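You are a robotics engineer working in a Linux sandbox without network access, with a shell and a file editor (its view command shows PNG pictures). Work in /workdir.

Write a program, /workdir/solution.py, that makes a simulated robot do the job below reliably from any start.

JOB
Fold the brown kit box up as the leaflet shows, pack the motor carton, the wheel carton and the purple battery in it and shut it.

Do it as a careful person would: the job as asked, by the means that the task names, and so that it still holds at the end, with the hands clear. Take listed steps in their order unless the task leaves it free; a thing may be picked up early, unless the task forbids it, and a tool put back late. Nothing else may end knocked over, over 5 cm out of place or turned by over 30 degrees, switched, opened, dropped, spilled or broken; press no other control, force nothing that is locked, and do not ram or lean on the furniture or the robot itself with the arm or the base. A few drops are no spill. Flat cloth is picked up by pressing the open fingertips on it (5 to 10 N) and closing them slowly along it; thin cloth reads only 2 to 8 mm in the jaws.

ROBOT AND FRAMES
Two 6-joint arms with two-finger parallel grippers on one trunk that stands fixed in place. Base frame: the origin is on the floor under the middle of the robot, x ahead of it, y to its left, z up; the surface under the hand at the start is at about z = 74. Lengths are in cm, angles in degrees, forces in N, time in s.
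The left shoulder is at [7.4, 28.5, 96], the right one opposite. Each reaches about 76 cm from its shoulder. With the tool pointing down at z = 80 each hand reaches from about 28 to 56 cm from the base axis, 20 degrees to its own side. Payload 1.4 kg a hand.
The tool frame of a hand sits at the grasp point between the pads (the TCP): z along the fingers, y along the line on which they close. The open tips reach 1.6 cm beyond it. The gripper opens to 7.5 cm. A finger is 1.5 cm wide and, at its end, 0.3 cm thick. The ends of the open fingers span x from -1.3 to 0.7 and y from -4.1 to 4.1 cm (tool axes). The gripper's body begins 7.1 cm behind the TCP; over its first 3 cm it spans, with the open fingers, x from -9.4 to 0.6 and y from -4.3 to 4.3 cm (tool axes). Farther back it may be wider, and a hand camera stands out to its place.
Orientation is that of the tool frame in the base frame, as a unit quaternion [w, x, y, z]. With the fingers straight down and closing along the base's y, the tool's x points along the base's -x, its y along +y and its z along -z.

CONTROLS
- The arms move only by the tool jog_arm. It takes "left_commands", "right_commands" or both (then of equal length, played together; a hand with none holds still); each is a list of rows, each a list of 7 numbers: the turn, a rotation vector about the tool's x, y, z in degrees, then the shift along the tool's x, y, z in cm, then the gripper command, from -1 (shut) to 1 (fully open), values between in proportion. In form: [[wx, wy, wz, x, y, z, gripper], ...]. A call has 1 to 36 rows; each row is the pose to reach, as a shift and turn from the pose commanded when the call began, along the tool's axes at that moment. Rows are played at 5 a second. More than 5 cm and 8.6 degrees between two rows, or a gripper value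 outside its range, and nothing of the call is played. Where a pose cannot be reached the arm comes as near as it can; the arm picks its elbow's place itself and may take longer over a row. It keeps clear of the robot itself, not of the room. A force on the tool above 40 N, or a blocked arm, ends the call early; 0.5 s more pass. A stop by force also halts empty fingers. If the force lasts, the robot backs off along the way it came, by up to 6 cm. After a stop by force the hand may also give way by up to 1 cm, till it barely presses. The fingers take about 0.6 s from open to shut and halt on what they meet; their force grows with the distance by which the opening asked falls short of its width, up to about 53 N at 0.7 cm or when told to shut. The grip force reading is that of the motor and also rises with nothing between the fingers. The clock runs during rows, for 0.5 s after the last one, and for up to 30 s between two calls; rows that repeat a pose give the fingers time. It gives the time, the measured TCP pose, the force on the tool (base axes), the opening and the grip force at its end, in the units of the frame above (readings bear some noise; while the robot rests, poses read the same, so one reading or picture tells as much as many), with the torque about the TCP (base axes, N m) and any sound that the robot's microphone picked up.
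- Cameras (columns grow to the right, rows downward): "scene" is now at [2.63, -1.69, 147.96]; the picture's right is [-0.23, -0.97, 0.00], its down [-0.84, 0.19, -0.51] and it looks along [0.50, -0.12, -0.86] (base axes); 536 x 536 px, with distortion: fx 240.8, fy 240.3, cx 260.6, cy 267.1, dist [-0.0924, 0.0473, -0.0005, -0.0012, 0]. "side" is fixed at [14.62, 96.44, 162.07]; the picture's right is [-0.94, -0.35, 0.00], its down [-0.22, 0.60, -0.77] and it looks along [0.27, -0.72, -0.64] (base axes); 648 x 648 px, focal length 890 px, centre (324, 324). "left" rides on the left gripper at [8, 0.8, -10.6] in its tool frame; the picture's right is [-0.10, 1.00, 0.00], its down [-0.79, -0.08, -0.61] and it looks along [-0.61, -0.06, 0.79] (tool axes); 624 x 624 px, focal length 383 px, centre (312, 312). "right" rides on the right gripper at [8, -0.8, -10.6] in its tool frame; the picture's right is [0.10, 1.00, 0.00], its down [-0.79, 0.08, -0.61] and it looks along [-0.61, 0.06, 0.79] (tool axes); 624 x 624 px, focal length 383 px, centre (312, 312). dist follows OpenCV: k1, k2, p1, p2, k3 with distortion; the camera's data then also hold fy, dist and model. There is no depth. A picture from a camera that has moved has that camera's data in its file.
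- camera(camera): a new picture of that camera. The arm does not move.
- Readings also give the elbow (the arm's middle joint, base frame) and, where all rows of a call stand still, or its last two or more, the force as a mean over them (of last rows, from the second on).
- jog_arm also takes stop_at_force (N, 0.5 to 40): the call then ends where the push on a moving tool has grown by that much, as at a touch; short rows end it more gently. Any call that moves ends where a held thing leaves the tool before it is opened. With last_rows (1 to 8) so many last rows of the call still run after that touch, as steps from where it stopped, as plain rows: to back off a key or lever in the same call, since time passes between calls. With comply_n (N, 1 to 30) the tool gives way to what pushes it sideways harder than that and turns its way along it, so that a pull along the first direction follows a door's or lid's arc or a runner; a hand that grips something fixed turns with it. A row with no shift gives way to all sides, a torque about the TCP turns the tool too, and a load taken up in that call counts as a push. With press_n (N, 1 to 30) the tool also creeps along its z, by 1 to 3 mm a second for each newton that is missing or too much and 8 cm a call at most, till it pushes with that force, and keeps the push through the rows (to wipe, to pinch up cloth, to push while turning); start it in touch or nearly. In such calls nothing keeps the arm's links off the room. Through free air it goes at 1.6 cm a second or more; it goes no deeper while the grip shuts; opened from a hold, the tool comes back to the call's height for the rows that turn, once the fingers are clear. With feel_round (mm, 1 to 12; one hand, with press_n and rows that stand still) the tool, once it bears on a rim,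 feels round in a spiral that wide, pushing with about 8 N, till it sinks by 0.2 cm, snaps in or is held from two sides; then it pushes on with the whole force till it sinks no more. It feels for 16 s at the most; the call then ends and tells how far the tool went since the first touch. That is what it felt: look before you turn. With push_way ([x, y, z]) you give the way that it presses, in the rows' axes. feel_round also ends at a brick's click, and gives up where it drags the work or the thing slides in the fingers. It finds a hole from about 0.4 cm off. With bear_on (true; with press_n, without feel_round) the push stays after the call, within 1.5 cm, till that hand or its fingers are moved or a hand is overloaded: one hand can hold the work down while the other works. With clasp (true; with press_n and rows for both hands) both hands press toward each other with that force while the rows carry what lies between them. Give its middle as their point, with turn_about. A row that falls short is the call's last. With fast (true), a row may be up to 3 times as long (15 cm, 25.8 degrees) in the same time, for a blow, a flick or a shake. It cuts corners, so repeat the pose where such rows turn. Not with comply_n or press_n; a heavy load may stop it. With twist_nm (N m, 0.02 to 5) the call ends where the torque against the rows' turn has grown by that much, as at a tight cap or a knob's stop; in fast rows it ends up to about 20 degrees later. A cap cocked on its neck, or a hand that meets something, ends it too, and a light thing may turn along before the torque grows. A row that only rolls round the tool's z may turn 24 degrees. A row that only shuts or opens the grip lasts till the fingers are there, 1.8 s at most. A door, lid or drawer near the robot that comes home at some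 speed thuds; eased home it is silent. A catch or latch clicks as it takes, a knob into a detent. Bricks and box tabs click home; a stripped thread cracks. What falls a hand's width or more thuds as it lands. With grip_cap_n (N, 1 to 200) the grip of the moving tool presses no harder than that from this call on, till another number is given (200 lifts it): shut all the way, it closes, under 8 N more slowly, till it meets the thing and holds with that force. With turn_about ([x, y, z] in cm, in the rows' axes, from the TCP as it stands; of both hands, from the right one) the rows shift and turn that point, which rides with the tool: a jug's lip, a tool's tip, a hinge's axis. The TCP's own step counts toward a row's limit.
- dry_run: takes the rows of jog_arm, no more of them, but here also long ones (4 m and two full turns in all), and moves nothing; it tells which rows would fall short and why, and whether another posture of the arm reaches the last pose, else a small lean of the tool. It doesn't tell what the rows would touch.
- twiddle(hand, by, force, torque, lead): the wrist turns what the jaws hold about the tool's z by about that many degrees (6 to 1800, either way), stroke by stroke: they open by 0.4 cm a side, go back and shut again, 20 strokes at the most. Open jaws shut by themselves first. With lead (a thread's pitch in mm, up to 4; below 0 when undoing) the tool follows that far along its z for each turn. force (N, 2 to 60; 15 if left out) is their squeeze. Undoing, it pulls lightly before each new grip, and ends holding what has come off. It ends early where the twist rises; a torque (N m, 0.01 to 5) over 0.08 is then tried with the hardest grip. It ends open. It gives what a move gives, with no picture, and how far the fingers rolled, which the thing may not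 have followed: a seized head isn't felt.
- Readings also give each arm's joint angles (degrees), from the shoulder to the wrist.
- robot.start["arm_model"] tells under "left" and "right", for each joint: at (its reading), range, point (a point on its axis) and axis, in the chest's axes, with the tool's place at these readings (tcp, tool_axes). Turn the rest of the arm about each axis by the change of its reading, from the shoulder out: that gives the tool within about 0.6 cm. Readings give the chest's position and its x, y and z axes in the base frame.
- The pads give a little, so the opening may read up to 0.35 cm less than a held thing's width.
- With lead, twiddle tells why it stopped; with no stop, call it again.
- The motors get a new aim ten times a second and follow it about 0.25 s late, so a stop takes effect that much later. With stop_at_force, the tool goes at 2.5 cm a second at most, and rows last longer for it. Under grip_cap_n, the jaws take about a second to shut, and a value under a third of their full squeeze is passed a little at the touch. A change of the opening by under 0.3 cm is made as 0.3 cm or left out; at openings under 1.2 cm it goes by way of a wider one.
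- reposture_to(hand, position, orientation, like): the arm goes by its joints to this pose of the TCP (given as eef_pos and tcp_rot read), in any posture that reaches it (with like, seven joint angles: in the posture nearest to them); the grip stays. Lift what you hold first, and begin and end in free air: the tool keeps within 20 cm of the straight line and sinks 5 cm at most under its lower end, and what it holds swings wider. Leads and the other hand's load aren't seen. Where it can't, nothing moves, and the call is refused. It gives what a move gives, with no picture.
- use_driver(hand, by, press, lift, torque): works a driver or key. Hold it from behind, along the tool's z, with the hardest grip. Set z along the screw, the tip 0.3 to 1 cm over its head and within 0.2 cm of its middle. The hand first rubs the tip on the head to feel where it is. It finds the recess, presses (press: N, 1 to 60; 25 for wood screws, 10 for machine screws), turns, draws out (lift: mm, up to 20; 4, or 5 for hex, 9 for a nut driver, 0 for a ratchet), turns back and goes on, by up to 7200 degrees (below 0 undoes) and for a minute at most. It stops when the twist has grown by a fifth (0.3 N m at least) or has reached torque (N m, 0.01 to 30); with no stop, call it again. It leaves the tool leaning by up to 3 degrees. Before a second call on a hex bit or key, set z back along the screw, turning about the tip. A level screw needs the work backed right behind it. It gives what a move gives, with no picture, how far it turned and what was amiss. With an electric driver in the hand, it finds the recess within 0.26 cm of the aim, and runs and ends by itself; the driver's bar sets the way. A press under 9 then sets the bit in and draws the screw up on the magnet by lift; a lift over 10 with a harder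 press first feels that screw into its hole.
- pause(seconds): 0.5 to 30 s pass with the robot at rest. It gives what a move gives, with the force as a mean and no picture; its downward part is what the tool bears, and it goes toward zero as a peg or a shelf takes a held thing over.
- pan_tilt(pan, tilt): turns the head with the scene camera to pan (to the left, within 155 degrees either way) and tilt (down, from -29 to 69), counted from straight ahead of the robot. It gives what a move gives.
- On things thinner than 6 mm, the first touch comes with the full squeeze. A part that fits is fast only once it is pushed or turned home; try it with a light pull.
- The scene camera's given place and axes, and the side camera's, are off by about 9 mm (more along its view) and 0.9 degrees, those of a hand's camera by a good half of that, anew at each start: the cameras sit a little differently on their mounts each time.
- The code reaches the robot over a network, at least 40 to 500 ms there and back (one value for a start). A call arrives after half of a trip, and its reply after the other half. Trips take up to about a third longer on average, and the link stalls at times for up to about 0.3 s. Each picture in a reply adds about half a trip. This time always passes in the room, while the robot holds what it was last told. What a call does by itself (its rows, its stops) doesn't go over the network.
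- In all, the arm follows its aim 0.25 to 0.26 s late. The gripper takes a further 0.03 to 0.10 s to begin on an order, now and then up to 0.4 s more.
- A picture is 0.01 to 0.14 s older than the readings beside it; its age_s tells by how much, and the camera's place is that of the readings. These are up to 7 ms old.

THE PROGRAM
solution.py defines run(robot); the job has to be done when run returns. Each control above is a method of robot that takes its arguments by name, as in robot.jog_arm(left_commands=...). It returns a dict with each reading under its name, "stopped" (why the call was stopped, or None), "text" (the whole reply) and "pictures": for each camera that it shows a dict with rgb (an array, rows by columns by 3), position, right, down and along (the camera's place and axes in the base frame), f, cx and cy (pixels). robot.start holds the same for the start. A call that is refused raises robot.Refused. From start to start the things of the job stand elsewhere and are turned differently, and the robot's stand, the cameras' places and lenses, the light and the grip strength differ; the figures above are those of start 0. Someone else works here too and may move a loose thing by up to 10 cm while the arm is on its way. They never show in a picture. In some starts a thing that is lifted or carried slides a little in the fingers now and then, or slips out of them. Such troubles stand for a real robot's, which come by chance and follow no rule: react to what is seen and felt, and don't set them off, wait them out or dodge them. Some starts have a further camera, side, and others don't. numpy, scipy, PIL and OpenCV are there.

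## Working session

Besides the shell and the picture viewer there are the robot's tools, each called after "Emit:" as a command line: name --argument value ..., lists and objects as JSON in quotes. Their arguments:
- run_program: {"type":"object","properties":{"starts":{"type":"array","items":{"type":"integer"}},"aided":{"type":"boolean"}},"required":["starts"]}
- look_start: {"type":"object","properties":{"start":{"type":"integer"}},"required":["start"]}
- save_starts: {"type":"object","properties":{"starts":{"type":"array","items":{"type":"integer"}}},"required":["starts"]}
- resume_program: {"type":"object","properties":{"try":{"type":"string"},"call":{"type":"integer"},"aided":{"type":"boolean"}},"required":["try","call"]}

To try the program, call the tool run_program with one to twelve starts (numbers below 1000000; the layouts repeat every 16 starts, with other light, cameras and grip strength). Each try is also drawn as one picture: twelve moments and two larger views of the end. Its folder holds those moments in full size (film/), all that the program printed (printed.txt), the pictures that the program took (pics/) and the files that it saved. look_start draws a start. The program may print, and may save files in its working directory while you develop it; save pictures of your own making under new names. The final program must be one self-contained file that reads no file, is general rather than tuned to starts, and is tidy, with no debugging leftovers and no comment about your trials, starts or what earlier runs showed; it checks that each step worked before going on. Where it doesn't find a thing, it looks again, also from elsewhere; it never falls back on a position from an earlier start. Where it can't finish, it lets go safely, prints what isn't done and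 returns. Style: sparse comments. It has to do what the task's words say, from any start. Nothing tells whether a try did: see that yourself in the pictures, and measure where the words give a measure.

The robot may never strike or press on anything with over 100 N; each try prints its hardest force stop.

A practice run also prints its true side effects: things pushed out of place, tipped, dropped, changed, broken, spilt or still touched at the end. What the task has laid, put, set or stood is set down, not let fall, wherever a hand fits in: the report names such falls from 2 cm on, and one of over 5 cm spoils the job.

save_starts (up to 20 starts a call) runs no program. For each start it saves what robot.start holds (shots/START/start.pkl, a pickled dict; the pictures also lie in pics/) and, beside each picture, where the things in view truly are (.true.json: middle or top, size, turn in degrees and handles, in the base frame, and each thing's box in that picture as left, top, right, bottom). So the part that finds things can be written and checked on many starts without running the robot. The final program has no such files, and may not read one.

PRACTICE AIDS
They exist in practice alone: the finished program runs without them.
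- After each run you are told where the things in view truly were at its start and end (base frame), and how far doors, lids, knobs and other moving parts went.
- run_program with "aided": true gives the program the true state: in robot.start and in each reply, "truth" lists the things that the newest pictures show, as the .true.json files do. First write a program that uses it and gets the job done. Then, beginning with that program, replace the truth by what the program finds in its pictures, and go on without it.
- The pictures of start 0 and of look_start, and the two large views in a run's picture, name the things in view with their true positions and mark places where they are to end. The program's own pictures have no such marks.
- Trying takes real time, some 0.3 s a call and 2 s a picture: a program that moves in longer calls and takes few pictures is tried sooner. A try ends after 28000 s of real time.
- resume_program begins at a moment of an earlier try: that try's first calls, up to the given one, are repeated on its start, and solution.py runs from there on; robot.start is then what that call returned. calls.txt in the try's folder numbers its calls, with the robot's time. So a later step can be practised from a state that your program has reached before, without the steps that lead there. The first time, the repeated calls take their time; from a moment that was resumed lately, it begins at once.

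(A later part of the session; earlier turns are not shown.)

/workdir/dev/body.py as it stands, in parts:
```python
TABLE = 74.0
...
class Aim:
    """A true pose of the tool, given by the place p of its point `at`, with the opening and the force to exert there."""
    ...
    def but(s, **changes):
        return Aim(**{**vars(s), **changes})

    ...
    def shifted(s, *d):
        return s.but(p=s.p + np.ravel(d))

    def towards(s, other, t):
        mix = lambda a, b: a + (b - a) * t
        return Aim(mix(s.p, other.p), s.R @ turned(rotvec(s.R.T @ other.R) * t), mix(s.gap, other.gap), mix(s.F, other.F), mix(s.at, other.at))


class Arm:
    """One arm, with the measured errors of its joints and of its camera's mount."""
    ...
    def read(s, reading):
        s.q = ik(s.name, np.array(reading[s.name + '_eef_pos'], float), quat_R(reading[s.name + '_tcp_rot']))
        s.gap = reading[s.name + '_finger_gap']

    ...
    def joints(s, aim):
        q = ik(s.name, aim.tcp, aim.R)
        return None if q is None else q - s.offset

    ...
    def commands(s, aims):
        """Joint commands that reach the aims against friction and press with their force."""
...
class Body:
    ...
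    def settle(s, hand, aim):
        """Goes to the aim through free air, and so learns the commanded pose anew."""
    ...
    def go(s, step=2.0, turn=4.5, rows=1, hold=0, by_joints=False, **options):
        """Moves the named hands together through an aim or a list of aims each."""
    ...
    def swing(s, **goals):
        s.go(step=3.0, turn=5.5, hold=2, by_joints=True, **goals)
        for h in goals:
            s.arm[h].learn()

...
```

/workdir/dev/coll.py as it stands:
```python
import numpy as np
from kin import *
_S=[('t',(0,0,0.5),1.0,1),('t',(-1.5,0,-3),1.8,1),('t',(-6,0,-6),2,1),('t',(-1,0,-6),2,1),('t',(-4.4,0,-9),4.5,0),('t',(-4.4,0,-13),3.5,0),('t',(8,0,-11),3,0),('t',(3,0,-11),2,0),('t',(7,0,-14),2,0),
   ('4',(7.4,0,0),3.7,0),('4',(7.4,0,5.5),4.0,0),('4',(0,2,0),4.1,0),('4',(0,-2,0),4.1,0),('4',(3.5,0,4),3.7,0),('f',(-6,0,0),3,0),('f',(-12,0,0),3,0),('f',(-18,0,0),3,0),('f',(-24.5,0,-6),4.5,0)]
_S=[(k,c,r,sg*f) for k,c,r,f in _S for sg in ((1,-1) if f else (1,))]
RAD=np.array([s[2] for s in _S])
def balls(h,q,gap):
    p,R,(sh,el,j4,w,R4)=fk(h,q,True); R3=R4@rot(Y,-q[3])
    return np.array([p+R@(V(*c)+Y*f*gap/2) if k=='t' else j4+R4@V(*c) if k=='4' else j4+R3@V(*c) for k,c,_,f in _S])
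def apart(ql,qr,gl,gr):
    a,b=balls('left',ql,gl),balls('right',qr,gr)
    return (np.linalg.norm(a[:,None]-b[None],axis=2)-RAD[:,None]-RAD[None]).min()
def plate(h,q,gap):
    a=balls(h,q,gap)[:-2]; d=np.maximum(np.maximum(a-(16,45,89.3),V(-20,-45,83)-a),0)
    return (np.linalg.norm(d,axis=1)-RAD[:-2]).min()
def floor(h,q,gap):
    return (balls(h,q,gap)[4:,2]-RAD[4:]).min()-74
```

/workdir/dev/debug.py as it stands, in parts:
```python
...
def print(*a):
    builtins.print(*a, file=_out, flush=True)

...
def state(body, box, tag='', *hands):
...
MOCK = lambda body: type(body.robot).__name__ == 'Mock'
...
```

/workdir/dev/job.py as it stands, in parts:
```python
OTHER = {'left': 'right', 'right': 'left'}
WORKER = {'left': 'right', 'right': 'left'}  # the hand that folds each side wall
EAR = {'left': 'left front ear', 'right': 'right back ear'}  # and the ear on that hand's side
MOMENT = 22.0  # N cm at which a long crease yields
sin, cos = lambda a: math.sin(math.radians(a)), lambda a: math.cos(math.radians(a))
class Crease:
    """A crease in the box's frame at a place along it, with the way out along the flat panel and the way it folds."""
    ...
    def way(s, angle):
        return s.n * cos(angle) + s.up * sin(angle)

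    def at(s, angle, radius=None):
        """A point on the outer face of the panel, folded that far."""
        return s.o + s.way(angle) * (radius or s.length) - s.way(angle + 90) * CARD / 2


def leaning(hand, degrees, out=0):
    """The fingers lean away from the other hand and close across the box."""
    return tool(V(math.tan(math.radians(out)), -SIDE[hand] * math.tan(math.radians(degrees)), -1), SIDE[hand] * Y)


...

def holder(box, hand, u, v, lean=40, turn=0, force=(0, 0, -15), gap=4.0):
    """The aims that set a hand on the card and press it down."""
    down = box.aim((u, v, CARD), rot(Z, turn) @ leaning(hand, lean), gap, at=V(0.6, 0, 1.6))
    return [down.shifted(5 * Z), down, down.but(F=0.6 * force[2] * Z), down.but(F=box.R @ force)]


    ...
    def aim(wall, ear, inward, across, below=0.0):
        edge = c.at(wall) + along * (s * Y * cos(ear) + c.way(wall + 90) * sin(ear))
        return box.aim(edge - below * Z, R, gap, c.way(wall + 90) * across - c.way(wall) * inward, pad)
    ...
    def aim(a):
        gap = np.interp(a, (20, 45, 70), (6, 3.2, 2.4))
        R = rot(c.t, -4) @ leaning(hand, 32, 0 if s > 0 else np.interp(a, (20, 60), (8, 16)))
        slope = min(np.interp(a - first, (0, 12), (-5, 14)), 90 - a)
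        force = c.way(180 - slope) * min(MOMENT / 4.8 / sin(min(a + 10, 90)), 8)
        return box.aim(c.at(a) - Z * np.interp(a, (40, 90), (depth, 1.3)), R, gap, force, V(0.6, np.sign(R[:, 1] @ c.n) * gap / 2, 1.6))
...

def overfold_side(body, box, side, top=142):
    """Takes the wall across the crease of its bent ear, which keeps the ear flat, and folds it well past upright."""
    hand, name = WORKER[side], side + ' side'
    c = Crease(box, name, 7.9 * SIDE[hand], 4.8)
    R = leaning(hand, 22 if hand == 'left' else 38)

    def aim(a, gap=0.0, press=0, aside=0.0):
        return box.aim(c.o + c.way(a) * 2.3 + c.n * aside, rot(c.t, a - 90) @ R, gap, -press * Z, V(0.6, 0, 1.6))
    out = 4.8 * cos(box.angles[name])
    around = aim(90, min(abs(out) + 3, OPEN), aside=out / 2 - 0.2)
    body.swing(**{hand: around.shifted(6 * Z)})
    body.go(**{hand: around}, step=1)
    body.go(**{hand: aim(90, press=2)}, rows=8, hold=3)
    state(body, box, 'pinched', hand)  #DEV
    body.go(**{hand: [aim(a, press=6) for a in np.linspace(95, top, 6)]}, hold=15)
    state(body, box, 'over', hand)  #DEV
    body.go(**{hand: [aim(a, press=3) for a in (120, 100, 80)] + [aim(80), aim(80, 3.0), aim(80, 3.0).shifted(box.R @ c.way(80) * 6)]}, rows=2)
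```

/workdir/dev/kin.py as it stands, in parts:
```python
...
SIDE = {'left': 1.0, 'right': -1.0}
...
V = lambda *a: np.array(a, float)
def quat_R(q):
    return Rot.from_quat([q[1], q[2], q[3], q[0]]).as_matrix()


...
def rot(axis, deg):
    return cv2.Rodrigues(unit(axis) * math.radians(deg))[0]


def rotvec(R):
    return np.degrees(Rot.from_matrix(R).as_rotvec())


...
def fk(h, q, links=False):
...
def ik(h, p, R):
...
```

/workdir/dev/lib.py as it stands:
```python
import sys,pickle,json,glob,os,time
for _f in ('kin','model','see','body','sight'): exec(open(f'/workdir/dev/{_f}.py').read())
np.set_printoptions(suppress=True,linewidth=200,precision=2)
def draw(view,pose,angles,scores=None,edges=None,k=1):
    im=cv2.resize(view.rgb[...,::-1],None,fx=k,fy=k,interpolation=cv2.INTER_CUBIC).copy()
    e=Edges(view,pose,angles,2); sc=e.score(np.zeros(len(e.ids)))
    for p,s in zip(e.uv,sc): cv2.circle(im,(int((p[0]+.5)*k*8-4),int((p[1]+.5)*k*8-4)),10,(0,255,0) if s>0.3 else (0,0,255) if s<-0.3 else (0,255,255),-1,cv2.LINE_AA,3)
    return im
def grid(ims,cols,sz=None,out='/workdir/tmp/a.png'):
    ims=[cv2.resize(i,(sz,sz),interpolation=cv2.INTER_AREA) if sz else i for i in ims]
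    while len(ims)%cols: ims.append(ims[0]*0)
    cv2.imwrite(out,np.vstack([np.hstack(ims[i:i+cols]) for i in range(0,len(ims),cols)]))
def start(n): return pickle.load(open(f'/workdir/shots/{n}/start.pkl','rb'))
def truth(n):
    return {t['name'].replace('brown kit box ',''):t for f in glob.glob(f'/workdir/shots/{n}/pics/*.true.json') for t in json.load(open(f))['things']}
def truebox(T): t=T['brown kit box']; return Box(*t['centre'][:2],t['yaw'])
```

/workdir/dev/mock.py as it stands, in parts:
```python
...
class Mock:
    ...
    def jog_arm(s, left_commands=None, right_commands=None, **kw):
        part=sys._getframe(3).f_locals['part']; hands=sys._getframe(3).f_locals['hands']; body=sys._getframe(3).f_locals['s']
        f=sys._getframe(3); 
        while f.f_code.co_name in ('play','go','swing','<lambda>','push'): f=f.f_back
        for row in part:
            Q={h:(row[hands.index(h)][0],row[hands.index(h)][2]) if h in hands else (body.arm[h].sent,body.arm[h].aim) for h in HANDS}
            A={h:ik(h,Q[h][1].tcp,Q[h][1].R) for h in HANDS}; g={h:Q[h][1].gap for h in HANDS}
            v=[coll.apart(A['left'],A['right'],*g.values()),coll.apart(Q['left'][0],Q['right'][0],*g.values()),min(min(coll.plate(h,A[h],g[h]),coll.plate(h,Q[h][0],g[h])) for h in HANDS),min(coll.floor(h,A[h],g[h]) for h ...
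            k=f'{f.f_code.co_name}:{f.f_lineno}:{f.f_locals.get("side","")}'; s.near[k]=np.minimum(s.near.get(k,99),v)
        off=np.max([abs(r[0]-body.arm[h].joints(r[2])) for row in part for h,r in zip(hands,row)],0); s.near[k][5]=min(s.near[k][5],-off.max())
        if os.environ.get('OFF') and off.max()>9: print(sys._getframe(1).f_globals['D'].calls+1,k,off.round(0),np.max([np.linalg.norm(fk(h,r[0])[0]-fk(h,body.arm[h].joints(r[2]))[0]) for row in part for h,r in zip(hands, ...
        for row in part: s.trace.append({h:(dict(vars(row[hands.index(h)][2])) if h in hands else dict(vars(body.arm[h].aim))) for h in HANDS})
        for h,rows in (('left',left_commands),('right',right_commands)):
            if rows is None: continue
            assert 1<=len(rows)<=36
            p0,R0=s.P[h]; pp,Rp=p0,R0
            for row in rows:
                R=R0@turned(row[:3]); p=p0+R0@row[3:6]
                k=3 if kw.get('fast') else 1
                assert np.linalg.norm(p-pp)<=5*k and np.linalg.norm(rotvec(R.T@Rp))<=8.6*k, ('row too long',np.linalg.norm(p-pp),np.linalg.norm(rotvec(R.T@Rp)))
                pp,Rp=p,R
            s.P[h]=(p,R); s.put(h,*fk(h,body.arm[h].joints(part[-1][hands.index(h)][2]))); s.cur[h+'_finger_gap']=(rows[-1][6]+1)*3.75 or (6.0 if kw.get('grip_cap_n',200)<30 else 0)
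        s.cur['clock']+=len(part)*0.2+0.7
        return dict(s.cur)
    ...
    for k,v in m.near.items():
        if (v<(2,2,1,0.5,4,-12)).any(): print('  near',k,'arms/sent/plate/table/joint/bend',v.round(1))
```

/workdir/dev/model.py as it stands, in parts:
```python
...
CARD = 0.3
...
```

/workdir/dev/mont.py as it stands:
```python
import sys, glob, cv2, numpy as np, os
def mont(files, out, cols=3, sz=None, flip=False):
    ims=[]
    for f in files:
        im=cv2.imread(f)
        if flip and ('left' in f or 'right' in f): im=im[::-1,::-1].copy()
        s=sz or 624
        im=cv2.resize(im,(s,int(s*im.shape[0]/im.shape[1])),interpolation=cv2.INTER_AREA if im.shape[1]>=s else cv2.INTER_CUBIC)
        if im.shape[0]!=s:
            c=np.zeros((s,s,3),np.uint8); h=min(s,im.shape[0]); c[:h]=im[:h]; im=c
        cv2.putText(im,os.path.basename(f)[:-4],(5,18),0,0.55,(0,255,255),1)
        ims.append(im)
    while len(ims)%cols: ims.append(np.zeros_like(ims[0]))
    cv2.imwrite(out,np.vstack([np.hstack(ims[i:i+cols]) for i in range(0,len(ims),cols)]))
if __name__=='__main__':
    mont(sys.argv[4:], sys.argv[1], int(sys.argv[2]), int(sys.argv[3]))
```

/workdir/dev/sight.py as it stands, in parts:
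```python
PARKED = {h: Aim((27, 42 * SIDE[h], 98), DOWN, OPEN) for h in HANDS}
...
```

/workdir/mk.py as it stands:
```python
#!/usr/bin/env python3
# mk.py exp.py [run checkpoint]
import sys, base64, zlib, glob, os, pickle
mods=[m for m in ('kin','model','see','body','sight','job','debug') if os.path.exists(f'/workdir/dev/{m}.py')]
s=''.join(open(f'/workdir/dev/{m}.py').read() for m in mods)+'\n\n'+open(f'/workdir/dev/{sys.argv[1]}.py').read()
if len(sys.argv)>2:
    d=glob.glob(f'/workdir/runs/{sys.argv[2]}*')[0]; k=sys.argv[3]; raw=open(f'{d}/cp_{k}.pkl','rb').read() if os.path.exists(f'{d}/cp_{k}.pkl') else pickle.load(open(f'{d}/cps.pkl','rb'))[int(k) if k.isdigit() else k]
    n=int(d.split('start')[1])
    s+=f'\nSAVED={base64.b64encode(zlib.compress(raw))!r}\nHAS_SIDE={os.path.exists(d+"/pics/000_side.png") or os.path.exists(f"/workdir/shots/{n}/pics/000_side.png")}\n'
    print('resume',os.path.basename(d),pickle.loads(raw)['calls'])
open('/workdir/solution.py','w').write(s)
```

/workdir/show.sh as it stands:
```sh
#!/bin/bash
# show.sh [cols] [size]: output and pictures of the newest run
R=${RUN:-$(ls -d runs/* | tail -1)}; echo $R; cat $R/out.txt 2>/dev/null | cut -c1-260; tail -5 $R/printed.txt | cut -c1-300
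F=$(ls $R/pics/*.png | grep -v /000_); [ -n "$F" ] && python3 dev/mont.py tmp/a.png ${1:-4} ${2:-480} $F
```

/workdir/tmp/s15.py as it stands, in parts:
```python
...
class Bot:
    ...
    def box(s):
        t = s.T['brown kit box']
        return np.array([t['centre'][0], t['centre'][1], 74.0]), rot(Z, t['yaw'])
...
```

Emit:
resume_program --try "049_start11" --call 34 --aided true

```text
start 11: the program ran to its end; ended at 219 s after 47 calls; force stops 0; side effects: none; picture: runs/065_start11/film.png
truly, at the start (base frame, cm): brown kit box middle [38.7, 5.2, 74.1], turned 9.0 degrees; motor carton middle [48.6, -21.8, 75.9], turned -85.0 degrees; brown kit box inside top [38.7, 5.4, 74.3], turned 9.0 degrees; wheel carton middle [41.2, -22.2, 75.6], turned -85.0 degrees; purple battery middle [33.7, -22.6, 75.2], turned -90.0 degrees; blue parts tray middle [41.2, -22.2, 74.6], turned -87.0 degrees; brown kit box inner wall middle [41.3, -11.1, 74.1], turned to 0.0 degrees (shut 90.0, open 0.0); brown kit box left side middle [27.3, 3.4, 74.1], turned to 0.0 degrees (shut 90.0, open 0.0); brown kit box left front ear middle [29.0, -7.7, 74.1], turned to -0.0 degrees (shut 90.0, open 0.0); brown kit box wall top middle [40.9, -8.4, 74.1], turned to -0.0 degrees (shut 90.0, open 0.0); brown kit box front wall middle [40.4, -5.7, 74.1], turned to -0.0 degrees (shut 90.0, open 0.0); brown kit box left back ear middle [25.6, 14.3, 74.1], turned to 0.0 degrees (shut 90.0, open 0.0); brown kit box back wall middle [37.0, 16.2, 74.1], turned to -0.0 degrees (shut 90.0, open 0.0); brown kit box right front ear middle [51.9, -4.1, 74.1], turned to -0.0 degrees (shut 90.0, open 0.0); brown kit box left lid wing middle [24.9, 25.3, 74.1],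 turned to 0.0 degrees (shut 90.0, open 0.0); brown kit box right side middle [50.1, 7.0, 74.1], turned to 0.0 degrees (shut 90.0, open 0.0)
truly, at the end (base frame, cm): brown kit box middle [40.5, 9.8, 74.1], turned 3.0 degrees; motor carton middle [48.6, -21.8, 75.9], turned -85.0 degrees; brown kit box inside top [40.5, 10.0, 74.3], turned 3.0 degrees; wheel carton middle [41.2, -22.2, 75.6], turned -85.0 degrees; purple battery middle [33.7, -22.6, 75.2], turned -90.0 degrees; brown kit box wall top middle [41.2, -4.0, 74.2], turned to 0.1 degrees (shut 90.0, open 0.0); brown kit box inner wall middle [41.4, -6.7, 74.2], turned to 0.0 degrees (shut 90.0, open 0.0); brown kit box lid middle [39.3, 31.4, 74.2], turned to -0.0 degrees (shut 90.0, open 0.0); brown kit box front wall middle [41.1, -1.3, 74.2], turned to 0.0 degrees (shut 90.0, open 0.0); brown kit box left lid wing middle [28.8, 31.1, 74.2], turned to 0.3 degrees (shut 90.0, open 0.0); brown kit box left front ear middle [29.6, -2.1, 74.2], turned to 0.6 degrees (shut 90.0, open 0.0); brown kit box back wall middle [39.9, 20.9, 74.2], turned to 0.0 degrees (shut 90.0, open 0.0); brown kit box right front ear middle [50.7, -0.9, 76.5], turned to -1.1 degrees (shut 90.0, open 0.0); brown kit box left back ear middle [28.4, 20.2, 74.2], turned to 0.1 degrees (shut 90.0, open 0.0); brown kit box right back ear middle [49.2, 21.3, 76.5], turned to 5.1 degrees (shut 90.0, open 0.0); brown kit box lid flap middle [38.8, 41.5, 74.2], turned to 0.4 degrees (shut 90.0, open 0.0)
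truly, parts that move: brown kit box inner wall turns from 90 (shut) to 0 (open) degrees: 0 at the start, 0 to 0 on the way, 0 at the end; brown kit box left side turns from 90 (shut) to 0 (open) degrees: 0 at the start, 0 to 0.8 on the way, 0.2 at the end; brown kit box left front ear turns from 90 (shut) to 0 (open) degrees: -0 at the start, -0 to 0.6 on the way, 0.6 at the end; brown kit box wall top turns from 90 (shut) to 0 (open) degrees: -0 at the start, -0 to 0.1 on the way, 0.1 at the end; brown kit box front wall turns from 90 (shut) to 0 (open) degrees: -0 at the start, -0 to 0.3 on the way, 0 at the end; brown kit box left back ear turns from 90 (shut) to 0 (open) degrees: 0 at the start, 0 to 0.1 on the way, 0.1 at the end; brown kit box back wall turns from 90 (shut) to 0 (open) degrees: -0 at the start, -0.2 to 0.1 on the way, 0 at the end; brown kit box right front ear turns from 90 (shut) to 0 (open) degrees: -0 at the start, -11.2 to 0.1 on the way, -1.1 at the end
```

```bash
cd /workdir; ./show.sh 4 400
```

```text
runs/065_start11
[37 111s] ear: box 0.0 0.0 0.2 y0 t0 | LS 1 | r -8.7,-8.5,5.3 e 4.6,1.8,2.5 F 1,0,-1 g 5.0/0
[38 114s] again: box 0.0 0.0 0.2 y0 t0 | LS 1 | r -15.1,-11.9,0.1 e -1.4,-0.7,0.1 F 5,2,-7 g 5.0/2
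   !! 39 stopped in row 5 (right hand): the arm was blocked (hand on something outside); the commanded pose is now the measured one
start_side ('left',) stopped in row 5 (right hand): the arm was blocked (hand on something outside); the commanded pose is now the measured one
[39 116s] stop: box 0.1 0.1 0.2 y0 t0 | LFE 1 LS 1 | l 6.8,-10.5,1.0 e 0.3,-0.3,0.7 F -5,-0,-19 g 4.0/1 | r -11.4,-11.1,1.0 e 0.0,0.0,0.0 F 0,0,-0 g 5.0/0
[43 119s] look: box 0.2 -0.0 0.2 y0 t0 | LS 1
[46 128s] ear: box 0.0 0.0 0.1 y0 t0 | RBE 32 LS 1 RS 8 | l 13.2,11.1,2.3 e -0.1,0.7,-0.6 F -6,-2,1 g 5.0/2
[47 131s] again: box 0.0 0.0 0.1 y0 t0 | RBE 11 LS 1 | l 14.3,11.1,-0.0 e 0.6,-0.1,-0.0 F -3,0,-2 g 5.0/1
[49 134s] start 0.6: box 0.0 0.0 0.1 y0 t0 | RBE 29 LS 1 RS 12 | l 13.4,10.8,1.5 e 0.0,0.0,-0.8 F -11,0,4 g 5.1/5
[50 135s] start 0.8: box 0.0 0.0 0.1 y0 t0 | RBE 39 LS 1 RS 22 | l 12.9,10.6,2.5 e 0.1,0.1,-1.0 F -10,0,2 g 5.1/4
[51 136s] start 1.0: box 0.0 0.0 0.1 y0 t0 | RBE 44 LS 1 RS 38 | l 11.8,10.5,3.6 e -0.3,0.1,-0.7 F -9,0,0 g 5.1/4
[52 138s] start 0.7: box 0.0 0.0 0.1 y0 t0 | RBE 37 LS 1 RS 18 | l 3.5,11.2,3.1 e -7.7,0.9,-1.5 F -1,-0,-0 g 5.0/0
[54 142s] look: box 0.0 0.0 0.1 y0 t0 | RBE 27 LS 1 RS 15
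[57 153s] sweep: box 0.0 0.0 0.1 y0 t0 | RS 94 LS 1 RBE 28 | l 8.8,2.6,3.7 e 0.3,0.1,0.1 F -6,0,2 g 2.5/2
[59 156s] look: box -0.1 0.0 0.2 y0 t0 | RS 49 LS 1 RBE 28
[62 168s] sweep: box 0.3 -0.0 0.1 y0 t0 | RS 49 RBE 28 | r -5.7,-2.3,4.9 e 2.8,0.2,1.3 F 2,1,-4 g 2.4/0
[64 171s] look: box 0.3 -0.0 0.1 y0 t0 | RS 49 RBE 28
[68 181s] pinched: box 0.0 0.0 0.1 y0 t0 | RS 49 | r -9.7,-8.4,1.7 e -0.5,-0.5,-0.8 F 0,-0,0 g 0.0/41
[69 188s] over: box 0.3 0.5 0.2 y1 t0 | RS 49 | r -7.2,-8.5,0.2 e 0.1,-0.6,-1.4 F 1,0,-2 g 0.0/41
[71 194s] look: box 0.0 0.1 0.2 y0 t0 | RS 49
[75 204s] pinched: box -0.8 -0.1 0.1 y0 t0 | RBE 28 RS 76 | l 9.1,7.9,2.9 e -0.0,-0.0,0.5 F 0,-1,-6 g 0.6/7
[76 211s] over: box 0.4 -0.3 0.1 y0 t0 | RBE -10 RS 142 RFE -11 | l 7.5,7.5,1.8 e 0.2,-0.4,0.2 F 2,0,-9 g 0.2/53
[78 216s] look: box 1.0 -0.6 0.1 y0 t0 | RBE 5 RS 80 RFE -1 LFE 1
```

```bash
cd /workdir; cat > dev/e37.py <<'E'
def exp(body, box):
    body.swing(left=PARKED['left'])
    arm = body.arm['right']
    for name, p, lean, dirs, step, rows in (('slow', (26, -8), 32, (0, 0, -1), 2, 3), ('fast', (26, -8), 32, (0, 0, -1), 6, 3), ('side', (26, -8), 32, (0.35, 0, -1), 3, 3), ('side-', (26, -8), 32, (-0.35, 0, -1), 3, 3), ('long', (26, -8), 32, (0, 0, -1), 3, 15), ('vert', (26, -8), 0, (0, 0, -1), 3, 3)):
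        a = Aim((*p, TABLE), leaning('right', lean), 5, at=V(0.6, 0, 1.6))
        log = []
        try:
            body.swing(right=a.shifted(3 * Z)); body.go(right=a)
            for F in np.arange(6, 33, step):
                body.go(right=a.but(F=V(*dirs) * F), rows=rows)
                log.append(f"{F}:{np.linalg.norm(fk('right', arm.sent)[0] - fk('right', arm.q)[0]):.1f}")
            body.go(right=[a, a.shifted(3 * Z)])
        except Trouble as e:
            log.append(str(e)[:60])
            if not MOCK(body): body.settle('right', a.shifted(4 * Z))
        print(name, *log[-4:], (arm.sent - arm.q).round(1))
E
./mk.py e37 049 34; python3 dev/mock.py 11
```

```text
resume 049_start11 34
mock ok 137
  near exp:948: arms/sent/plate/table/joint/bend [ 32.5  33.1  -2.9   3.8   9.9 -23.8]
  near exp:950: arms/sent/plate/table/joint/bend [ 31.8  31.5  -2.9   3.8   9.9 -22. ]
```

Emit:
resume_program --try "049_start11" --call 34

```text
start 11: the program ran to its end; ended at 170 s after 53 calls; force stops 1, the hardest at 40 N; side effects: none; picture: runs/066_start11/film.png
truly, at the start (base frame, cm): brown kit box middle [38.7, 5.2, 74.1], turned 9.0 degrees; motor carton middle [48.6, -21.8, 75.9], turned -85.0 degrees; brown kit box inside top [38.7, 5.4, 74.3], turned 9.0 degrees; wheel carton middle [41.2, -22.2, 75.6], turned -85.0 degrees; purple battery middle [33.7, -22.6, 75.2], turned -90.0 degrees; blue parts tray middle [41.2, -22.2, 74.6], turned -87.0 degrees; brown kit box inner wall middle [41.3, -11.1, 74.1], turned to 0.0 degrees (shut 90.0, open 0.0); brown kit box left side middle [27.3, 3.4, 74.1], turned to 0.0 degrees (shut 90.0, open 0.0); brown kit box left front ear middle [29.0, -7.7, 74.1], turned to -0.0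 degrees (shut 90.0, open 0.0); brown kit box wall top middle [40.9, -8.4, 74.1], turned to -0.0 degrees (shut 90.0, open 0.0); brown kit box front wall middle [40.4, -5.7, 74.1], turned to -0.0 degrees (shut 90.0, open 0.0); brown kit box left back ear middle [25.6, 14.3, 74.1], turned to 0.0 degrees (shut 90.0, open 0.0); brown kit box back wall middle [37.0, 16.2, 74.1], turned to -0.0 degrees (shut 90.0, open 0.0); brown kit box right front ear middle [51.9, -4.1, 74.1], turned to -0.0 degrees (shut 90.0, open 0.0); brown kit box left lid wing middle [24.9, 25.3, 74.1], turned to 0.0 degrees (shut 90.0, open 0.0); brown kit box right side middle [50.1, 7.0, 74.1], turned to 0.0 degrees (shut 90.0, open 0.0)
truly, at the end (base frame, cm): brown kit box middle [39.1, 10.2, 74.2], turned 3.0 degrees; brown kit box inside top [39.1, 10.4, 74.3], turned 3.0 degrees; purple battery middle [33.7, -22.6, 75.2], turned -90.0 degrees; brown kit box left front ear middle [28.1, -1.6, 74.2], turned to 0.0 degrees (shut 90.0, open 0.0); brown kit box inner wall middle [39.9, -6.3, 74.2], turned to 0.0 degrees (shut 90.0, open 0.0); brown kit box wall top middle [39.8, -3.6, 74.2], turned to 0.0 degrees (shut 90.0, open 0.0); brown kit box front wall middle [39.6, -0.8, 74.2], turned to 0.0 degrees (shut 90.0, open 0.0); brown kit box left side middle [27.5, 9.7, 74.2], turned to 0.1 degrees (shut 90.0, open 0.0); blue parts tray middle [41.2, -22.2, 74.6], turned -87.0 degrees; brown kit box right front ear middle [51.2, -0.4, 74.2], turned to 0.1 degrees (shut 90.0, open 0.0); brown kit box lid flap middle [37.5, 41.9, 74.2], turned to 0.4 degrees (shut 90.0, open 0.0); brown kit box left lid wing middle [27.5, 31.6, 74.2], turned to 0.3 degrees (shut 90.0, open 0.0); brown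 kit box left back ear middle [27.0, 20.7, 74.2], turned to 0.0 degrees (shut 90.0, open 0.0); brown kit box lid middle [38.0, 31.8, 74.1], turned to 0.0 degrees (shut 90.0, open 0.0); brown kit box right side middle [50.6, 10.8, 74.2], turned to 0.2 degrees (shut 90.0, open 0.0); brown kit box back wall middle [38.5, 21.3, 74.2], turned to -0.0 degrees (shut 90.0, open 0.0)
truly, parts that move: brown kit box inner wall turns from 90 (shut) to 0 (open) degrees: 0 at the start, 0 to 0 on the way, 0 at the end; brown kit box left side turns from 90 (shut) to 0 (open) degrees: 0 at the start, 0 to 0.1 on the way, 0.1 at the end; brown kit box left front ear turns from 90 (shut) to 0 (open) degrees: -0 at the start, -0 to -0 on the way, 0 at the end; brown kit box wall top turns from 90 (shut) to 0 (open) degrees: -0 at the start, -0 to -0 on the way, 0 at the end; brown kit box front wall turns from 90 (shut) to 0 (open) degrees: -0 at the start, -0 to -0 on the way, 0 at the end; brown kit box left back ear turns from 90 (shut) to 0 (open) degrees: 0 at the start, 0 to 0 on the way, 0 at the end; brown kit box back wall turns from 90 (shut) to 0 (open) degrees: -0 at the start, -0 to -0 on the way, -0 at the end; brown kit box right front ear turns from 90 (shut) to 0 (open) degrees: -0 at the start, -0 to 0.1 on the way, 0.1 at the end
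```

```bash
cd /workdir; ./show.sh 4 400
```

```text
runs/066_start11
   !! 46 right hand out of reach, approached as far as the arm can: row 3 (row 3: the arm would meet the robot's body; short by 0.3 cm and 1.0 degrees)
slow 16:6.1 18:6.6 20:7.1 a move fell short [ 0.2 -0.3 -0.5  1.7 -0.5  0.5]
   !! 53 right hand out of reach, approached as far as the arm can: row 2 (row 2: the arm would meet the robot's body; short by 0.3 cm and 1.0 degrees)
fast 6:2.6 12:4.8 18:6.8 a move fell short [ 0.1 -0.6 -0.3  1.5 -0.4  0.1]
side 21:4.3 24:4.8 27:5.4 30:6.0 [ 0.2 -0.7 -0.3  1.7 -0.6  0.4]
   !! 71 right hand out of reach, approached as far as the arm can: row 1 (row 1: the arm would meet the robot's body; short by 0.4 cm and 1.0 degrees)
side- 6:4.0 9:5.8 a move fell short [ 0.2 -0.5 -0.4  1.7  0.2  0.1]
   !! 74 stopped in row 2 (right hand): the force on the tool passed its limit at 40 N (the readings are from after the stop); the commanded pose is now the measured one
long stopped in row 2 (right hand): the force on the tool passed  [ 0.2 -0.6 -0.3  1.9  0.   0.1]
vert 21:3.8 24:4.2 27:4.5 30:4.8 [ 0.1 -0.9 -0.4  0.9  0.3  0.2]
```

```bash
cd /workdir; cat > dev/e37.py <<'E'
def exp(body, box):
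    for name, h, p, lean, dirs, step, rows in (('slow', 'left', (45.6, 0), 40, (-0.3, 0, -1), 2, 3), ('fast', 'left', (45.6, 0), 40, (-0.3, 0, -1), 6, 3), ('down', 'left', (45.6, 0), 40, (0, 0, -1), 3, 3), ('slow', 'right', (42, 16), 40, (0, 0, -1), 3, 3), ('u', 'right', (42, 16), 40, (0.35, 0, -1), 3, 3)):
        arm = body.arm[h]
        a = Aim((*p, TABLE + 0.3), leaning(h, lean), 4, at=V(0.6, 0, 1.6))
        log = []
        try:
            body.swing(**{OTHER[h]: PARKED[OTHER[h]]})
            body.swing(**{h: a.shifted(3 * Z)}); body.go(**{h: a})
            for F in np.arange(12, 29, step):
                goal = a.but(F=V(*dirs) * F)
                e = arm.commands([goal])[0][0]
                log.append(f"{F}:{np.linalg.norm(fk(h, e)[0] - fk(h, arm.q)[0]):.1f}/{abs(e - arm.q).max():.0f}")
                body.go(**{h: goal}, rows=rows)
            body.go(**{h: [a, a.shifted(3 * Z)]})
        except Trouble as e:
            log.append(str(e)[:60])
            if not MOCK(body): body.settle(h, a.shifted(4 * Z))
        print(name, h, *log[-5:])
E
./mk.py e37 049 34; python3 dev/mock.py 11
```

```text
resume 049_start11 34
mock ok 88
  near exp:951: arms/sent/plate/table/joint/bend [ 25.5  25.4  13.7   2.2   9.9 -22.2]
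  near exp:952: arms/sent/plate/table/joint/bend [ 24.5  22.8  13.7   2.2   9.9 -20.3]
```

Emit:
resume_program --try "049_start11" --call 34

```text
start 11: the program ran to its end; ended at 159 s after 40 calls; force stops 0; side effects: none; picture: runs/067_start11/film.png
truly, at the start (base frame, cm): brown kit box middle [38.7, 5.2, 74.1], turned 9.0 degrees; motor carton middle [48.6, -21.8, 75.9], turned -85.0 degrees; brown kit box inside top [38.7, 5.4, 74.3], turned 9.0 degrees; wheel carton middle [41.2, -22.2, 75.6], turned -85.0 degrees; purple battery middle [33.7, -22.6, 75.2], turned -90.0 degrees; blue parts tray middle [41.2, -22.2, 74.6], turned -87.0 degrees; brown kit box inner wall middle [41.3, -11.1, 74.1], turned to 0.0 degrees (shut 90.0, open 0.0); brown kit box left side middle [27.3, 3.4, 74.1], turned to 0.0 degrees (shut 90.0, open 0.0); brown kit box left front ear middle [29.0, -7.7, 74.1], turned to -0.0 degrees (shut 90.0, open 0.0); brown kit box wall top middle [40.9, -8.4, 74.1], turned to -0.0 degrees (shut 90.0, open 0.0); brown kit box front wall middle [40.4, -5.7, 74.1], turned to -0.0 degrees (shut 90.0, open 0.0); brown kit box left back ear middle [25.6, 14.3, 74.1], turned to 0.0 degrees (shut 90.0, open 0.0); brown kit box back wall middle [37.0, 16.2, 74.1], turned to -0.0 degrees (shut 90.0, open 0.0); brown kit box right front ear middle [51.9, -4.1, 74.1], turned to -0.0 degrees (shut 90.0, open 0.0); brown kit box left lid wing middle [24.9, 25.3, 74.1], turned to 0.0 degrees (shut 90.0, open 0.0); brown kit box right side middle [50.1, 7.0, 74.1], turned to 0.0 degrees (shut 90.0, open 0.0)
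truly, at the end (base frame, cm): brown kit box middle [39.1, 10.2, 74.1], turned 3.0 degrees; brown kit box inside top [39.1, 10.4, 74.3], turned 3.0 degrees; purple battery middle [33.7, -22.6, 75.2], turned -90.0 degrees; brown kit box back wall middle [38.6, 21.3, 74.2], turned to 0.1 degrees (shut 90.0, open 0.0); brown kit box right side middle [50.6, 10.8, 74.2], turned to 0.2 degrees (shut 90.0, open 0.0); brown kit box right back ear middle [50.1, 21.8, 74.2], turned to 0.1 degrees (shut 90.0, open 0.0); brown kit box left side middle [27.5, 9.7, 74.2], turned to 0.1 degrees (shut 90.0, open 0.0); brown kit box front wall middle [39.6, -0.8, 74.2], turned to 0.1 degrees (shut 90.0, open 0.0); brown kit box left back ear middle [27.0, 20.7, 74.2], turned to 0.1 degrees (shut 90.0, open 0.0); brown kit box lid middle [38.0, 31.8, 74.2], turned to -0.1 degrees (shut 90.0, open 0.0); brown kit box right front ear middle [51.2, -0.5, 74.2], turned to 0.2 degrees (shut 90.0, open 0.0); brown kit box wall top middle [39.8, -3.6, 74.2], turned to 0.3 degrees (shut 90.0, open 0.0); brown kit box right lid wing middle [48.6, 32.6, 74.2], turned to 0.4 degrees (shut 90.0, open 0.0); brown kit box inner wall middle [39.9, -6.3, 74.2], turned to 0.0 degrees (shut 90.0, open 0.0); brown kit box left front ear middle [28.1, -1.6, 74.2], turned to 0.1 degrees (shut 90.0, open 0.0); brown kit box left lid wing middle [27.5, 31.6, 74.2], turned to 0.3 degrees (shut 90.0, open 0.0)
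truly, parts that move: brown kit box inner wall turns from 90 (shut) to 0 (open) degrees: 0 at the start, 0 to 0 on the way, 0 at the end; brown kit box left side turns from 90 (shut) to 0 (open) degrees: 0 at the start, 0 to 0.1 on the way, 0.1 at the end; brown kit box left front ear turns from 90 (shut) to 0 (open) degrees: -0 at the start, -0 to 0.1 on the way, 0.1 at the end; brown kit box wall top turns from 90 (shut) to 0 (open) degrees: -0 at the start, -0 to 0.3 on the way, 0.3 at the end; brown kit box front wall turns from 90 (shut) to 0 (open) degrees: -0 at the start, -0 to 0.1 on the way, 0.1 at the end; brown kit box left back ear turns from 90 (shut) to 0 (open) degrees: 0 at the start, 0 to 0.1 on the way, 0.1 at the end; brown kit box back wall turns from 90 (shut) to 0 (open) degrees: -0 at the start, -0.1 to 0.1 on the way, 0.1 at the end; brown kit box right front ear turns from 90 (shut) to 0 (open) degrees: -0 at the start, -0 to 0.2 on the way, 0.2 at the end
```

```bash
cd /workdir; ./show.sh 4 400
```

```text
runs/067_start11
   !! 40 stopped in row 3 (left hand): the arm was blocked (hand on something outside); the commanded pose is now the measured one
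slow left 12:11.2/9 14:12.3/11 16:13.6/12 stopped in row 3 (left hand): the arm was blocked (hand on s
   !! 46 stopped in row 3 (left hand): the arm was blocked (hand on something outside); the commanded pose is now the measured one
fast left 12:11.2/8 18:15.5/14 stopped in row 3 (left hand): the arm was blocked (hand on s
   !! 56 stopped in row 3 (left hand): the arm was blocked (hand on something outside); the commanded pose is now the measured one
down left 18:12.0/7 21:13.4/8 24:15.1/9 27:16.6/10 stopped in row 3 (left hand): the arm was blocked (hand on s
   !! 63 stopped in row 3 (right hand): the arm was blocked (hand on something outside); the commanded pose is now the measured one
slow right 12:12.3/7 15:13.4/7 18:15.6/9 stopped in row 3 (right hand): the arm was blocked (hand on 
   !! 73 stopped in row 3 (right hand): the arm was blocked (hand on something outside); the commanded pose is now the measured one
u right 18:13.1/11 21:15.0/12 24:16.9/14 27:18.7/16 stopped in row 3 (right hand): the arm was blocked (hand on 
```

```bash
cd /workdir; cat > tmp/blk3.py <<'E'
exec(open('/workdir/dev/lib.py').read()); exec(open('/workdir/dev/job.py').read())
np.set_printoptions(precision=1)
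d='/workdir/runs/067_start11'; log,_=pickle.load(open(d+'/log.pkl','rb')); L={n:r for n,c,r in log}
S=pickle.loads(pickle.load(open('/workdir/runs/049_start11/cps.pkl','rb'))[34])
for h,p,dirs,Fs,n in (('left',(45.6,0),(-.3,0,-1),(14,16),40),('left',(45.6,0),(-.3,0,-1),(12,18),46),('left',(45.6,0),(0,0,-1),(24,27),56),('right',(42,16),(0,0,-1),(15,18),63),('right',(42,16),(.35,0,-1),(24,27),73)):
    a=Arm.__new__(Arm); vars(a).update(S['arms'][h]); aim=Aim((*p,TABLE+.3),leaning(h,40),4,at=V(.6,0,1.6)); a.aim=aim.shifted(3*Z)
    r=L[n-1]; q=ik(h,np.array(r[h+'_eef_pos']),quat_R(r[h+'_tcp_rot']))
    for F,tag in zip(Fs,('pass','BLK ')):
        s=a.commands([aim.but(F=V(*dirs)*F)])[0][0]; P,R=fk(h,s); p0,R0=fk(h,q)
        print(tag,h[0],F,s-q,'lag',P-p0,round(np.linalg.norm(P-p0),1),'tool',(P-p0)@R0,'rot',rotvec(R0.T@R),round(np.linalg.norm(rotvec(R0.T@R)),1),r[h+'_force'] if tag=='pass' else '')
E
python3 tmp/blk3.py
```

```text
pass l 14 [ 0.5  6.7  3.5 10.8  2.2  0.6] lag [-8.2  5.2 -6.8] 11.9 tool [ 8.2 -8.3  2.1] rot [ 13.3  12.5 -11.1] 21.4 [3.9, -0.2, 16.6]
BLK  l 16 [ 0.6  7.6  4.1 12.4  2.6  0.8] lag [-9.5  6.  -7.4] 13.5 tool [ 9.2 -9.7  2.1] rot [ 15.3  14.5 -12.7] 24.6 
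pass l 12 [0.4 5.8 3.5 8.7 1.2 0.3] lag [-7.2  4.3 -6.2] 10.5 tool [ 7.1 -7.3  2.2] rot [11.9 10.2 -9.3] 18.2 [3.7, -0.5, 16.3]
BLK  l 18 [ 0.9  8.3  5.3 13.6  2.4  0.9] lag [-11.1   6.7  -8.1] 15.3 tool [ 10.1 -11.3   2.1] rot [ 17.7  16.1 -14. ] 27.7 
pass l 24 [-0.2  8.9  5.2  8.9  9.  -0.4] lag [-8.4  8.  -9.1] 14.8 tool [11.9 -8.5  2.2] rot [ 11.2  19.1 -10.5] 24.5 [2.4, -0.1, 25.9]
BLK  l 27 [-0.2 10.   5.9 10.2 10.2 -0.4] lag [-9.6  9.2 -9.9] 16.5 tool [13.2 -9.7  2.1] rot [ 12.8  21.7 -11.7] 27.8 
pass r 15 [-0.2  6.1  6.3  6.9  5.6 -0.4] lag [-4.8 -7.9 -9.9] 13.5 tool [12.1  5.6  2. ] rot [-6.4 17.3  7.9] 20.1 [-1.3, -0.5, 16.9]
BLK  r 18 [-0.2  7.5  7.1  8.8  6.5 -0.4] lag [ -6.   -9.6 -11.3] 16.0 tool [14.3  6.9  2. ] rot [-8.  20.6  9.4] 24.1 
pass r 24 [-2.9 10.   4.9  4.7 14.2 -3.4] lag [ -1.3 -11.4 -12.5] 16.9 tool [16.7  2.2  1.9] rot [ 0.5 23.4  5.5] 24.0 [-8.5, -0.5, 27.2]
BLK  r 27 [-3.3 11.2  5.5  5.4 16.1 -3.7] lag [ -1.7 -13.  -13.7] 19.0 tool [18.7  2.7  1.8] rot [ 0.3 26.4  6. ] 27.1 
```

```bash
cd /workdir; cat > dev/e37.py <<'E'
def exp(body, box):
    h = 'left'; arm = body.arm[h]
    body.swing(right=PARKED['right'])
    a = Aim((45.6, 0, TABLE + 0.3), leaning(h, 40), 4, at=V(0.6, 0, 1.6))
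    big = a.but(F=V(-0.3, 0, -1) * 20)
    def t1(): body.go(left=[big] * 12 + [a])
    def t2(): body.go(left=big, stop_at_force=39); body.go(left=a)
    def t3(): body.go(left=big); body.go(left=a)
    def t4(): body.go(left=big, hold=10); body.go(left=a)
    for t in (t1, t2, t3, t4):
        try:
            body.swing(**{h: a.shifted(3 * Z)}); body.go(**{h: a})
            t(); print(t.__name__, 'ok')
            body.go(left=a.shifted(3 * Z))
        except Trouble as e:
            print(t.__name__, str(e)[:60])
            if not MOCK(body): body.settle(h, a.shifted(4 * Z))
E
./mk.py e37 049 34; python3 dev/mock.py 11
```

```text
resume 049_start11 34
mock ok 42
  near t1:944: arms/sent/plate/table/joint/bend [ 40.9  39.9  13.7   2.2  12.3 -15.7]
  near t2:945: arms/sent/plate/table/joint/bend [ 40.9  39.9  13.7   2.2  12.3 -15.7]
  near t3:946: arms/sent/plate/table/joint/bend [ 40.9  39.9  13.7   2.2  12.3 -15.7]
  near t4:947: arms/sent/plate/table/joint/bend [ 40.9  39.9  13.7   2.2  12.3 -15.7]
```

Emit:
resume_program --try "049_start11" --call 34

```text
start 11: the program ran to its end; ended at 138 s after 17 calls; force stops 0; side effects: none; picture: runs/068_start11/film.png
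truly, at the start (base frame, cm): brown kit box middle [38.7, 5.2, 74.1], turned 9.0 degrees; motor carton middle [48.6, -21.8, 75.9], turned -85.0 degrees; brown kit box inside top [38.7, 5.4, 74.3], turned 9.0 degrees; wheel carton middle [41.2, -22.2, 75.6], turned -85.0 degrees; purple battery middle [33.7, -22.6, 75.2], turned -90.0 degrees; blue parts tray middle [41.2, -22.2, 74.6], turned -87.0 degrees; brown kit box inner wall middle [41.3, -11.1, 74.1], turned to 0.0 degrees (shut 90.0, open 0.0); brown kit box left side middle [27.3, 3.4, 74.1], turned to 0.0 degrees (shut 90.0, open 0.0); brown kit box left front ear middle [29.0, -7.7, 74.1], turned to -0.0 degrees (shut 90.0, open 0.0); brown kit box wall top middle [40.9, -8.4, 74.1], turned to -0.0 degrees (shut 90.0, open 0.0); brown kit box front wall middle [40.4, -5.7, 74.1], turned to -0.0 degrees (shut 90.0, open 0.0); brown kit box left back ear middle [25.6, 14.3, 74.1], turned to 0.0 degrees (shut 90.0, open 0.0); brown kit box back wall middle [37.0, 16.2, 74.1], turned to -0.0 degrees (shut 90.0, open 0.0); brown kit box right front ear middle [51.9, -4.1, 74.1], turned to -0.0 degrees (shut 90.0, open 0.0); brown kit box left lid wing middle [24.9, 25.3, 74.1], turned to 0.0 degrees (shut 90.0, open 0.0); brown kit box right side middle [50.1, 7.0, 74.1], turned to 0.0 degrees (shut 90.0, open 0.0)
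truly, at the end (base frame, cm): brown kit box middle [39.1, 10.2, 74.2], turned 3.0 degrees; motor carton middle [48.6, -21.8, 75.9], turned -85.0 degrees; brown kit box inside top [39.1, 10.4, 74.3], turned 3.0 degrees; wheel carton middle [41.2, -22.2, 75.6], turned -85.0 degrees; purple battery middle [33.7, -22.6, 75.2], turned -90.0 degrees; brown kit box right front ear middle [51.2, -0.5, 74.2], turned to 0.1 degrees (shut 90.0, open 0.0); brown kit box front wall middle [39.6, -0.9, 74.1], turned to 0.0 degrees (shut 90.0, open 0.0); brown kit box wall top middle [39.8, -3.6, 74.2], turned to 0.2 degrees (shut 90.0, open 0.0); brown kit box inner wall middle [39.9, -6.3, 74.2], turned to 0.0 degrees (shut 90.0, open 0.0); brown kit box right side middle [50.6, 10.8, 74.2], turned to 0.2 degrees (shut 90.0, open 0.0); brown kit box left front ear middle [28.1, -1.6, 74.2], turned to 0.1 degrees (shut 90.0, open 0.0); brown kit box left side middle [27.5, 9.6, 74.2], turned to 0.1 degrees (shut 90.0, open 0.0); brown kit box right back ear middle [50.1, 21.8, 74.2], turned to 0.0 degrees (shut 90.0, open 0.0); brown kit box back wall middle [38.6, 21.3, 74.2], turned to -0.1 degrees (shut 90.0, open 0.0); blue parts tray middle [41.2, -22.2, 74.6], turned -87.0 degrees; brown kit box left back ear middle [27.0, 20.6, 74.2], turned to 0.0 degrees (shut 90.0, open 0.0)
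truly, parts that move: brown kit box inner wall turns from 90 (shut) to 0 (open) degrees: 0 at the start, 0 to 0 on the way, 0 at the end; brown kit box left side turns from 90 (shut) to 0 (open) degrees: 0 at the start, 0 to 0.1 on the way, 0.1 at the end; brown kit box left front ear turns from 90 (shut) to 0 (open) degrees: -0 at the start, -0 to 0.1 on the way, 0.1 at the end; brown kit box wall top turns from 90 (shut) to 0 (open) degrees: -0 at the start, -0 to 0.2 on the way, 0.2 at the end; brown kit box front wall turns from 90 (shut) to 0 (open) degrees: -0 at the start, -0 to -0 on the way, 0 at the end; brown kit box left back ear turns from 90 (shut) to 0 (open) degrees: 0 at the start, 0 to 0 on the way, 0 at the end; brown kit box back wall turns from 90 (shut) to 0 (open) degrees: -0 at the start, -0.1 to -0 on the way, -0.1 at the end; brown kit box right front ear turns from 90 (shut) to 0 (open) degrees: -0 at the start, -0 to 0.1 on the way, 0.1 at the end
```

```bash
cd /workdir; ./show.sh 4 400; tail -18 runs/068*/calls.txt | tr '\n' ';'
```

```text
runs/068_start11
t1 ok
   !! 42 stopped in row 9 (left hand): the arm was blocked (hand on something outside); the commanded pose is now the measured one
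t2 stopped in row 9 (left hand): the arm was blocked (hand on s
   !! 46 stopped in row 9 (left hand): the arm was blocked (hand on something outside); the commanded pose is now the measured one
t3 stopped in row 9 (left hand): the arm was blocked (hand on s
   !! 50 stopped in row 19 (left hand): the arm was blocked (hand on something outside); the commanded pose is now the measured one
t4 stopped in row 19 (left hand): the arm was blocked (hand on 
34 99.1 s camera;35 100.4 s jog_arm;36 104.8 s jog_arm;37 105.7 s jog_arm;38 112.2 s jog_arm;39 113.1 s jog_arm;40 114.3 s jog_arm;41 115.3 s jog_arm;42 123.2 s jog_arm;43 124.0 s reposture_to;44 125.2 s jog_arm;45 126.3 s jog_arm;46 129.2 s jog_arm;47 130.0 s reposture_to;48 131.2 s jog_arm;49 132.2 s jog_arm;50 137.1 s jog_arm;51 138.0 s reposture_to;
```

```bash
cd /workdir; python3 - <<'E'
s=open('dev/job.py').read()
a,b=s.index('def holder'),s.index('def overfold_side')
s=s[:a]+'''def holder(box, hand, u, v, lean=40, turn=0, gap=4.0):
    """The aim that sets a hand on the card and presses it down lightly."""
    return box.aim((u, v, CARD), rot(Z, turn) @ leaning(hand, lean), gap, -9 * Z, V(0.6, 0, 1.6))


def push(body, hand, aims, hold, press=18, **options):
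    """One hand goes through the aims while the other holds the card down against it; both end with a light load."""
    held = [hold.but(F=-press * Z - a.F * (0.6, 0.6, 0)) for a in aims[:-1]]
    body.go(**{hand: aims, OTHER[hand]: held + [hold]}, **options)


def land(body, hand, aims, hold):
    """Brings one hand down through the aims and sets the other on the card."""
    body.swing(**{hand: aims[0].eased(5 * Z), OTHER[hand]: hold.eased(5 * Z)})
    body.go(**{hand: aims, OTHER[hand]: [hold.eased(), hold]}, step=1.2)


def leave(body, rise=6):
    body.go(**{h: [a.aim.eased(), a.aim.eased(rise * Z)] for h, a in body.arm.items()}, step=1.5)


def start_side(body, box, side, along=2.9):
    """Starts a side wall's crease by pushing on the edge of an ear: bent up, the ear is a lever."""
    hand = WORKER[side]
    s, gap = SIDE[hand], 5.0
    c = Crease(box, side + ' side', 8.3 * s, 4.55)
    R = rot(c.t, -8) @ leaning(hand, 32)
    pad = V(0.6, np.sign(R[:, 1] @ c.n) * gap / 2, 1.6)

    def aim(wall, ear, inward, across, below=0.0):
        edge = c.at(wall) + along * (s * Y * cos(ear) + c.way(wall + 90) * sin(ear))
        return box.aim(edge - below * Z, R, gap, c.way(wall + 90) * across - c.way(wall) * inward, pad)
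    hold = holder(box, OTHER[hand], -6.5 * s, (7.3 + along) * s, 35, -40)
    out = box.R @ c.n
    beside = aim(0, 0, 0, -2).shifted(0.6 * out)
    engage = [aim(0, 0, 4, -4)] + [aim(0, 0, 8, -5)] * 3 + [aim(0, 0, 8, -1)]
    land(body, hand, [beside.eased(Z), beside], hold)
    state(body, box, 'landed', hand)  #DEV
    if box.angles[EAR[side]] < 12:
        push(body, hand, engage + [aim(3, 7, 7, 1), aim(8, 24, 6, 2), aim(10, 50, 5, 2), aim(10, 50, 0, 0).shifted(Z)], hold, step=0.7)
        state(body, box, 'ear', hand)  #DEV
        body.go(**{hand: [aim(10, 50, 0, 0).shifted(2 * out + Z), beside.eased(Z + 0.3 * out), beside]}, step=1.2)
        state(body, box, 'again', hand)  #DEV
    sweep = [aim(wall, ear, 9.5, 2.2, 0.5) for wall, ear in ((6, 20), (12, 32), (20, 42), (30, 45), (45, 45), (45, 45))]
    push(body, hand, engage + sweep + [aim(35, 45, 0, 0).shifted(out)], hold, step=0.6)
    state(body, box, 'start', hand)  #DEV
    body.go(**{hand: aim(25, 45, 0, 0).shifted(2.5 * out)})
    leave(body)


def raise_side(body, box, side):
    """Sweeps a started side wall upright with a pad against its edge."""
    hand, name = WORKER[side], side + ' side'
    s = SIDE[hand]
    c = Crease(box, name, 2.5 * s, 4.8)
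    first = box.angles[name]
    depth = min(c.at(first)[2], 1.3)

    def aim(a):
        gap = np.interp(a, (20, 45, 70), (6, 3.2, 2.4))
        R = rot(c.t, -4) @ leaning(hand, 32, 0 if s > 0 else np.interp(a, (20, 60), (8, 16)))
        slope = min(np.interp(a - first, (0, 12), (-25 if first < 16 else -5, 14)), 90 - a)
        force = c.way(180 - slope) * min(MOMENT / 4.8 / sin(min(a + 10, 90)), 8)
        return box.aim(c.at(a) - Z * np.interp(a, (40, 90), (depth, 1.3)), R, gap, force, V(0.6, np.sign(R[:, 1] @ c.n) * gap / 2, 1.6))
    hold = holder(box, OTHER[hand], -5 * s, -1.5 * s, 38, -25 if s > 0 else -5)
    beside = aim(first).eased(0.7 * box.R @ c.n)
    land(body, hand, [beside.shifted(Z), beside], hold)
    push(body, hand, [aim(a) for a in np.r_[first, first, np.arange(first, 45, 4), 50:101:10, 100, 100]] + [aim(85).eased()], hold, step=0.7)
    state(body, box, 'sweep', hand)  #DEV
    body.go(**{hand: aim(55).eased()})
    leave(body)


'''+s[b:]
open('dev/job.py','w').write(s)
s=open('dev/body.py').read()
s=s.replace('''    def towards(s''','''    def eased(s, shift=0.0):
        return s.but(p=s.p + shift, F=np.zeros(3))

    def towards(s''')
open('dev/body.py','w').write(s)
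s=open('dev/mock.py').read()
s=s.replace("'<lambda>','push')","'<lambda>','push','land','leave')")
s=s.replace("v=[coll.apart","v=[coll.apart").replace("s.near[k][5]=min(s.near[k][5],-off.max())","s.near[k][5]=min(s.near[k][5],-max(np.linalg.norm(rotvec(fk(h,r[0])[1].T@fk(h,body.arm[h].joints(r[2]))[1])) for h,r in zip(hands,part[-1])))")
s=s.replace("(2,2,1,0.5,4,-12)","(2,1.5,1,0.5,4,-15)").replace("joint/bend","joint/endlag")
open('dev/mock.py','w').write(s)
E
./mk.py e36 049 34; python3 dev/mock.py 11
```

```text
resume 049_start11 34
mock ok 122
```

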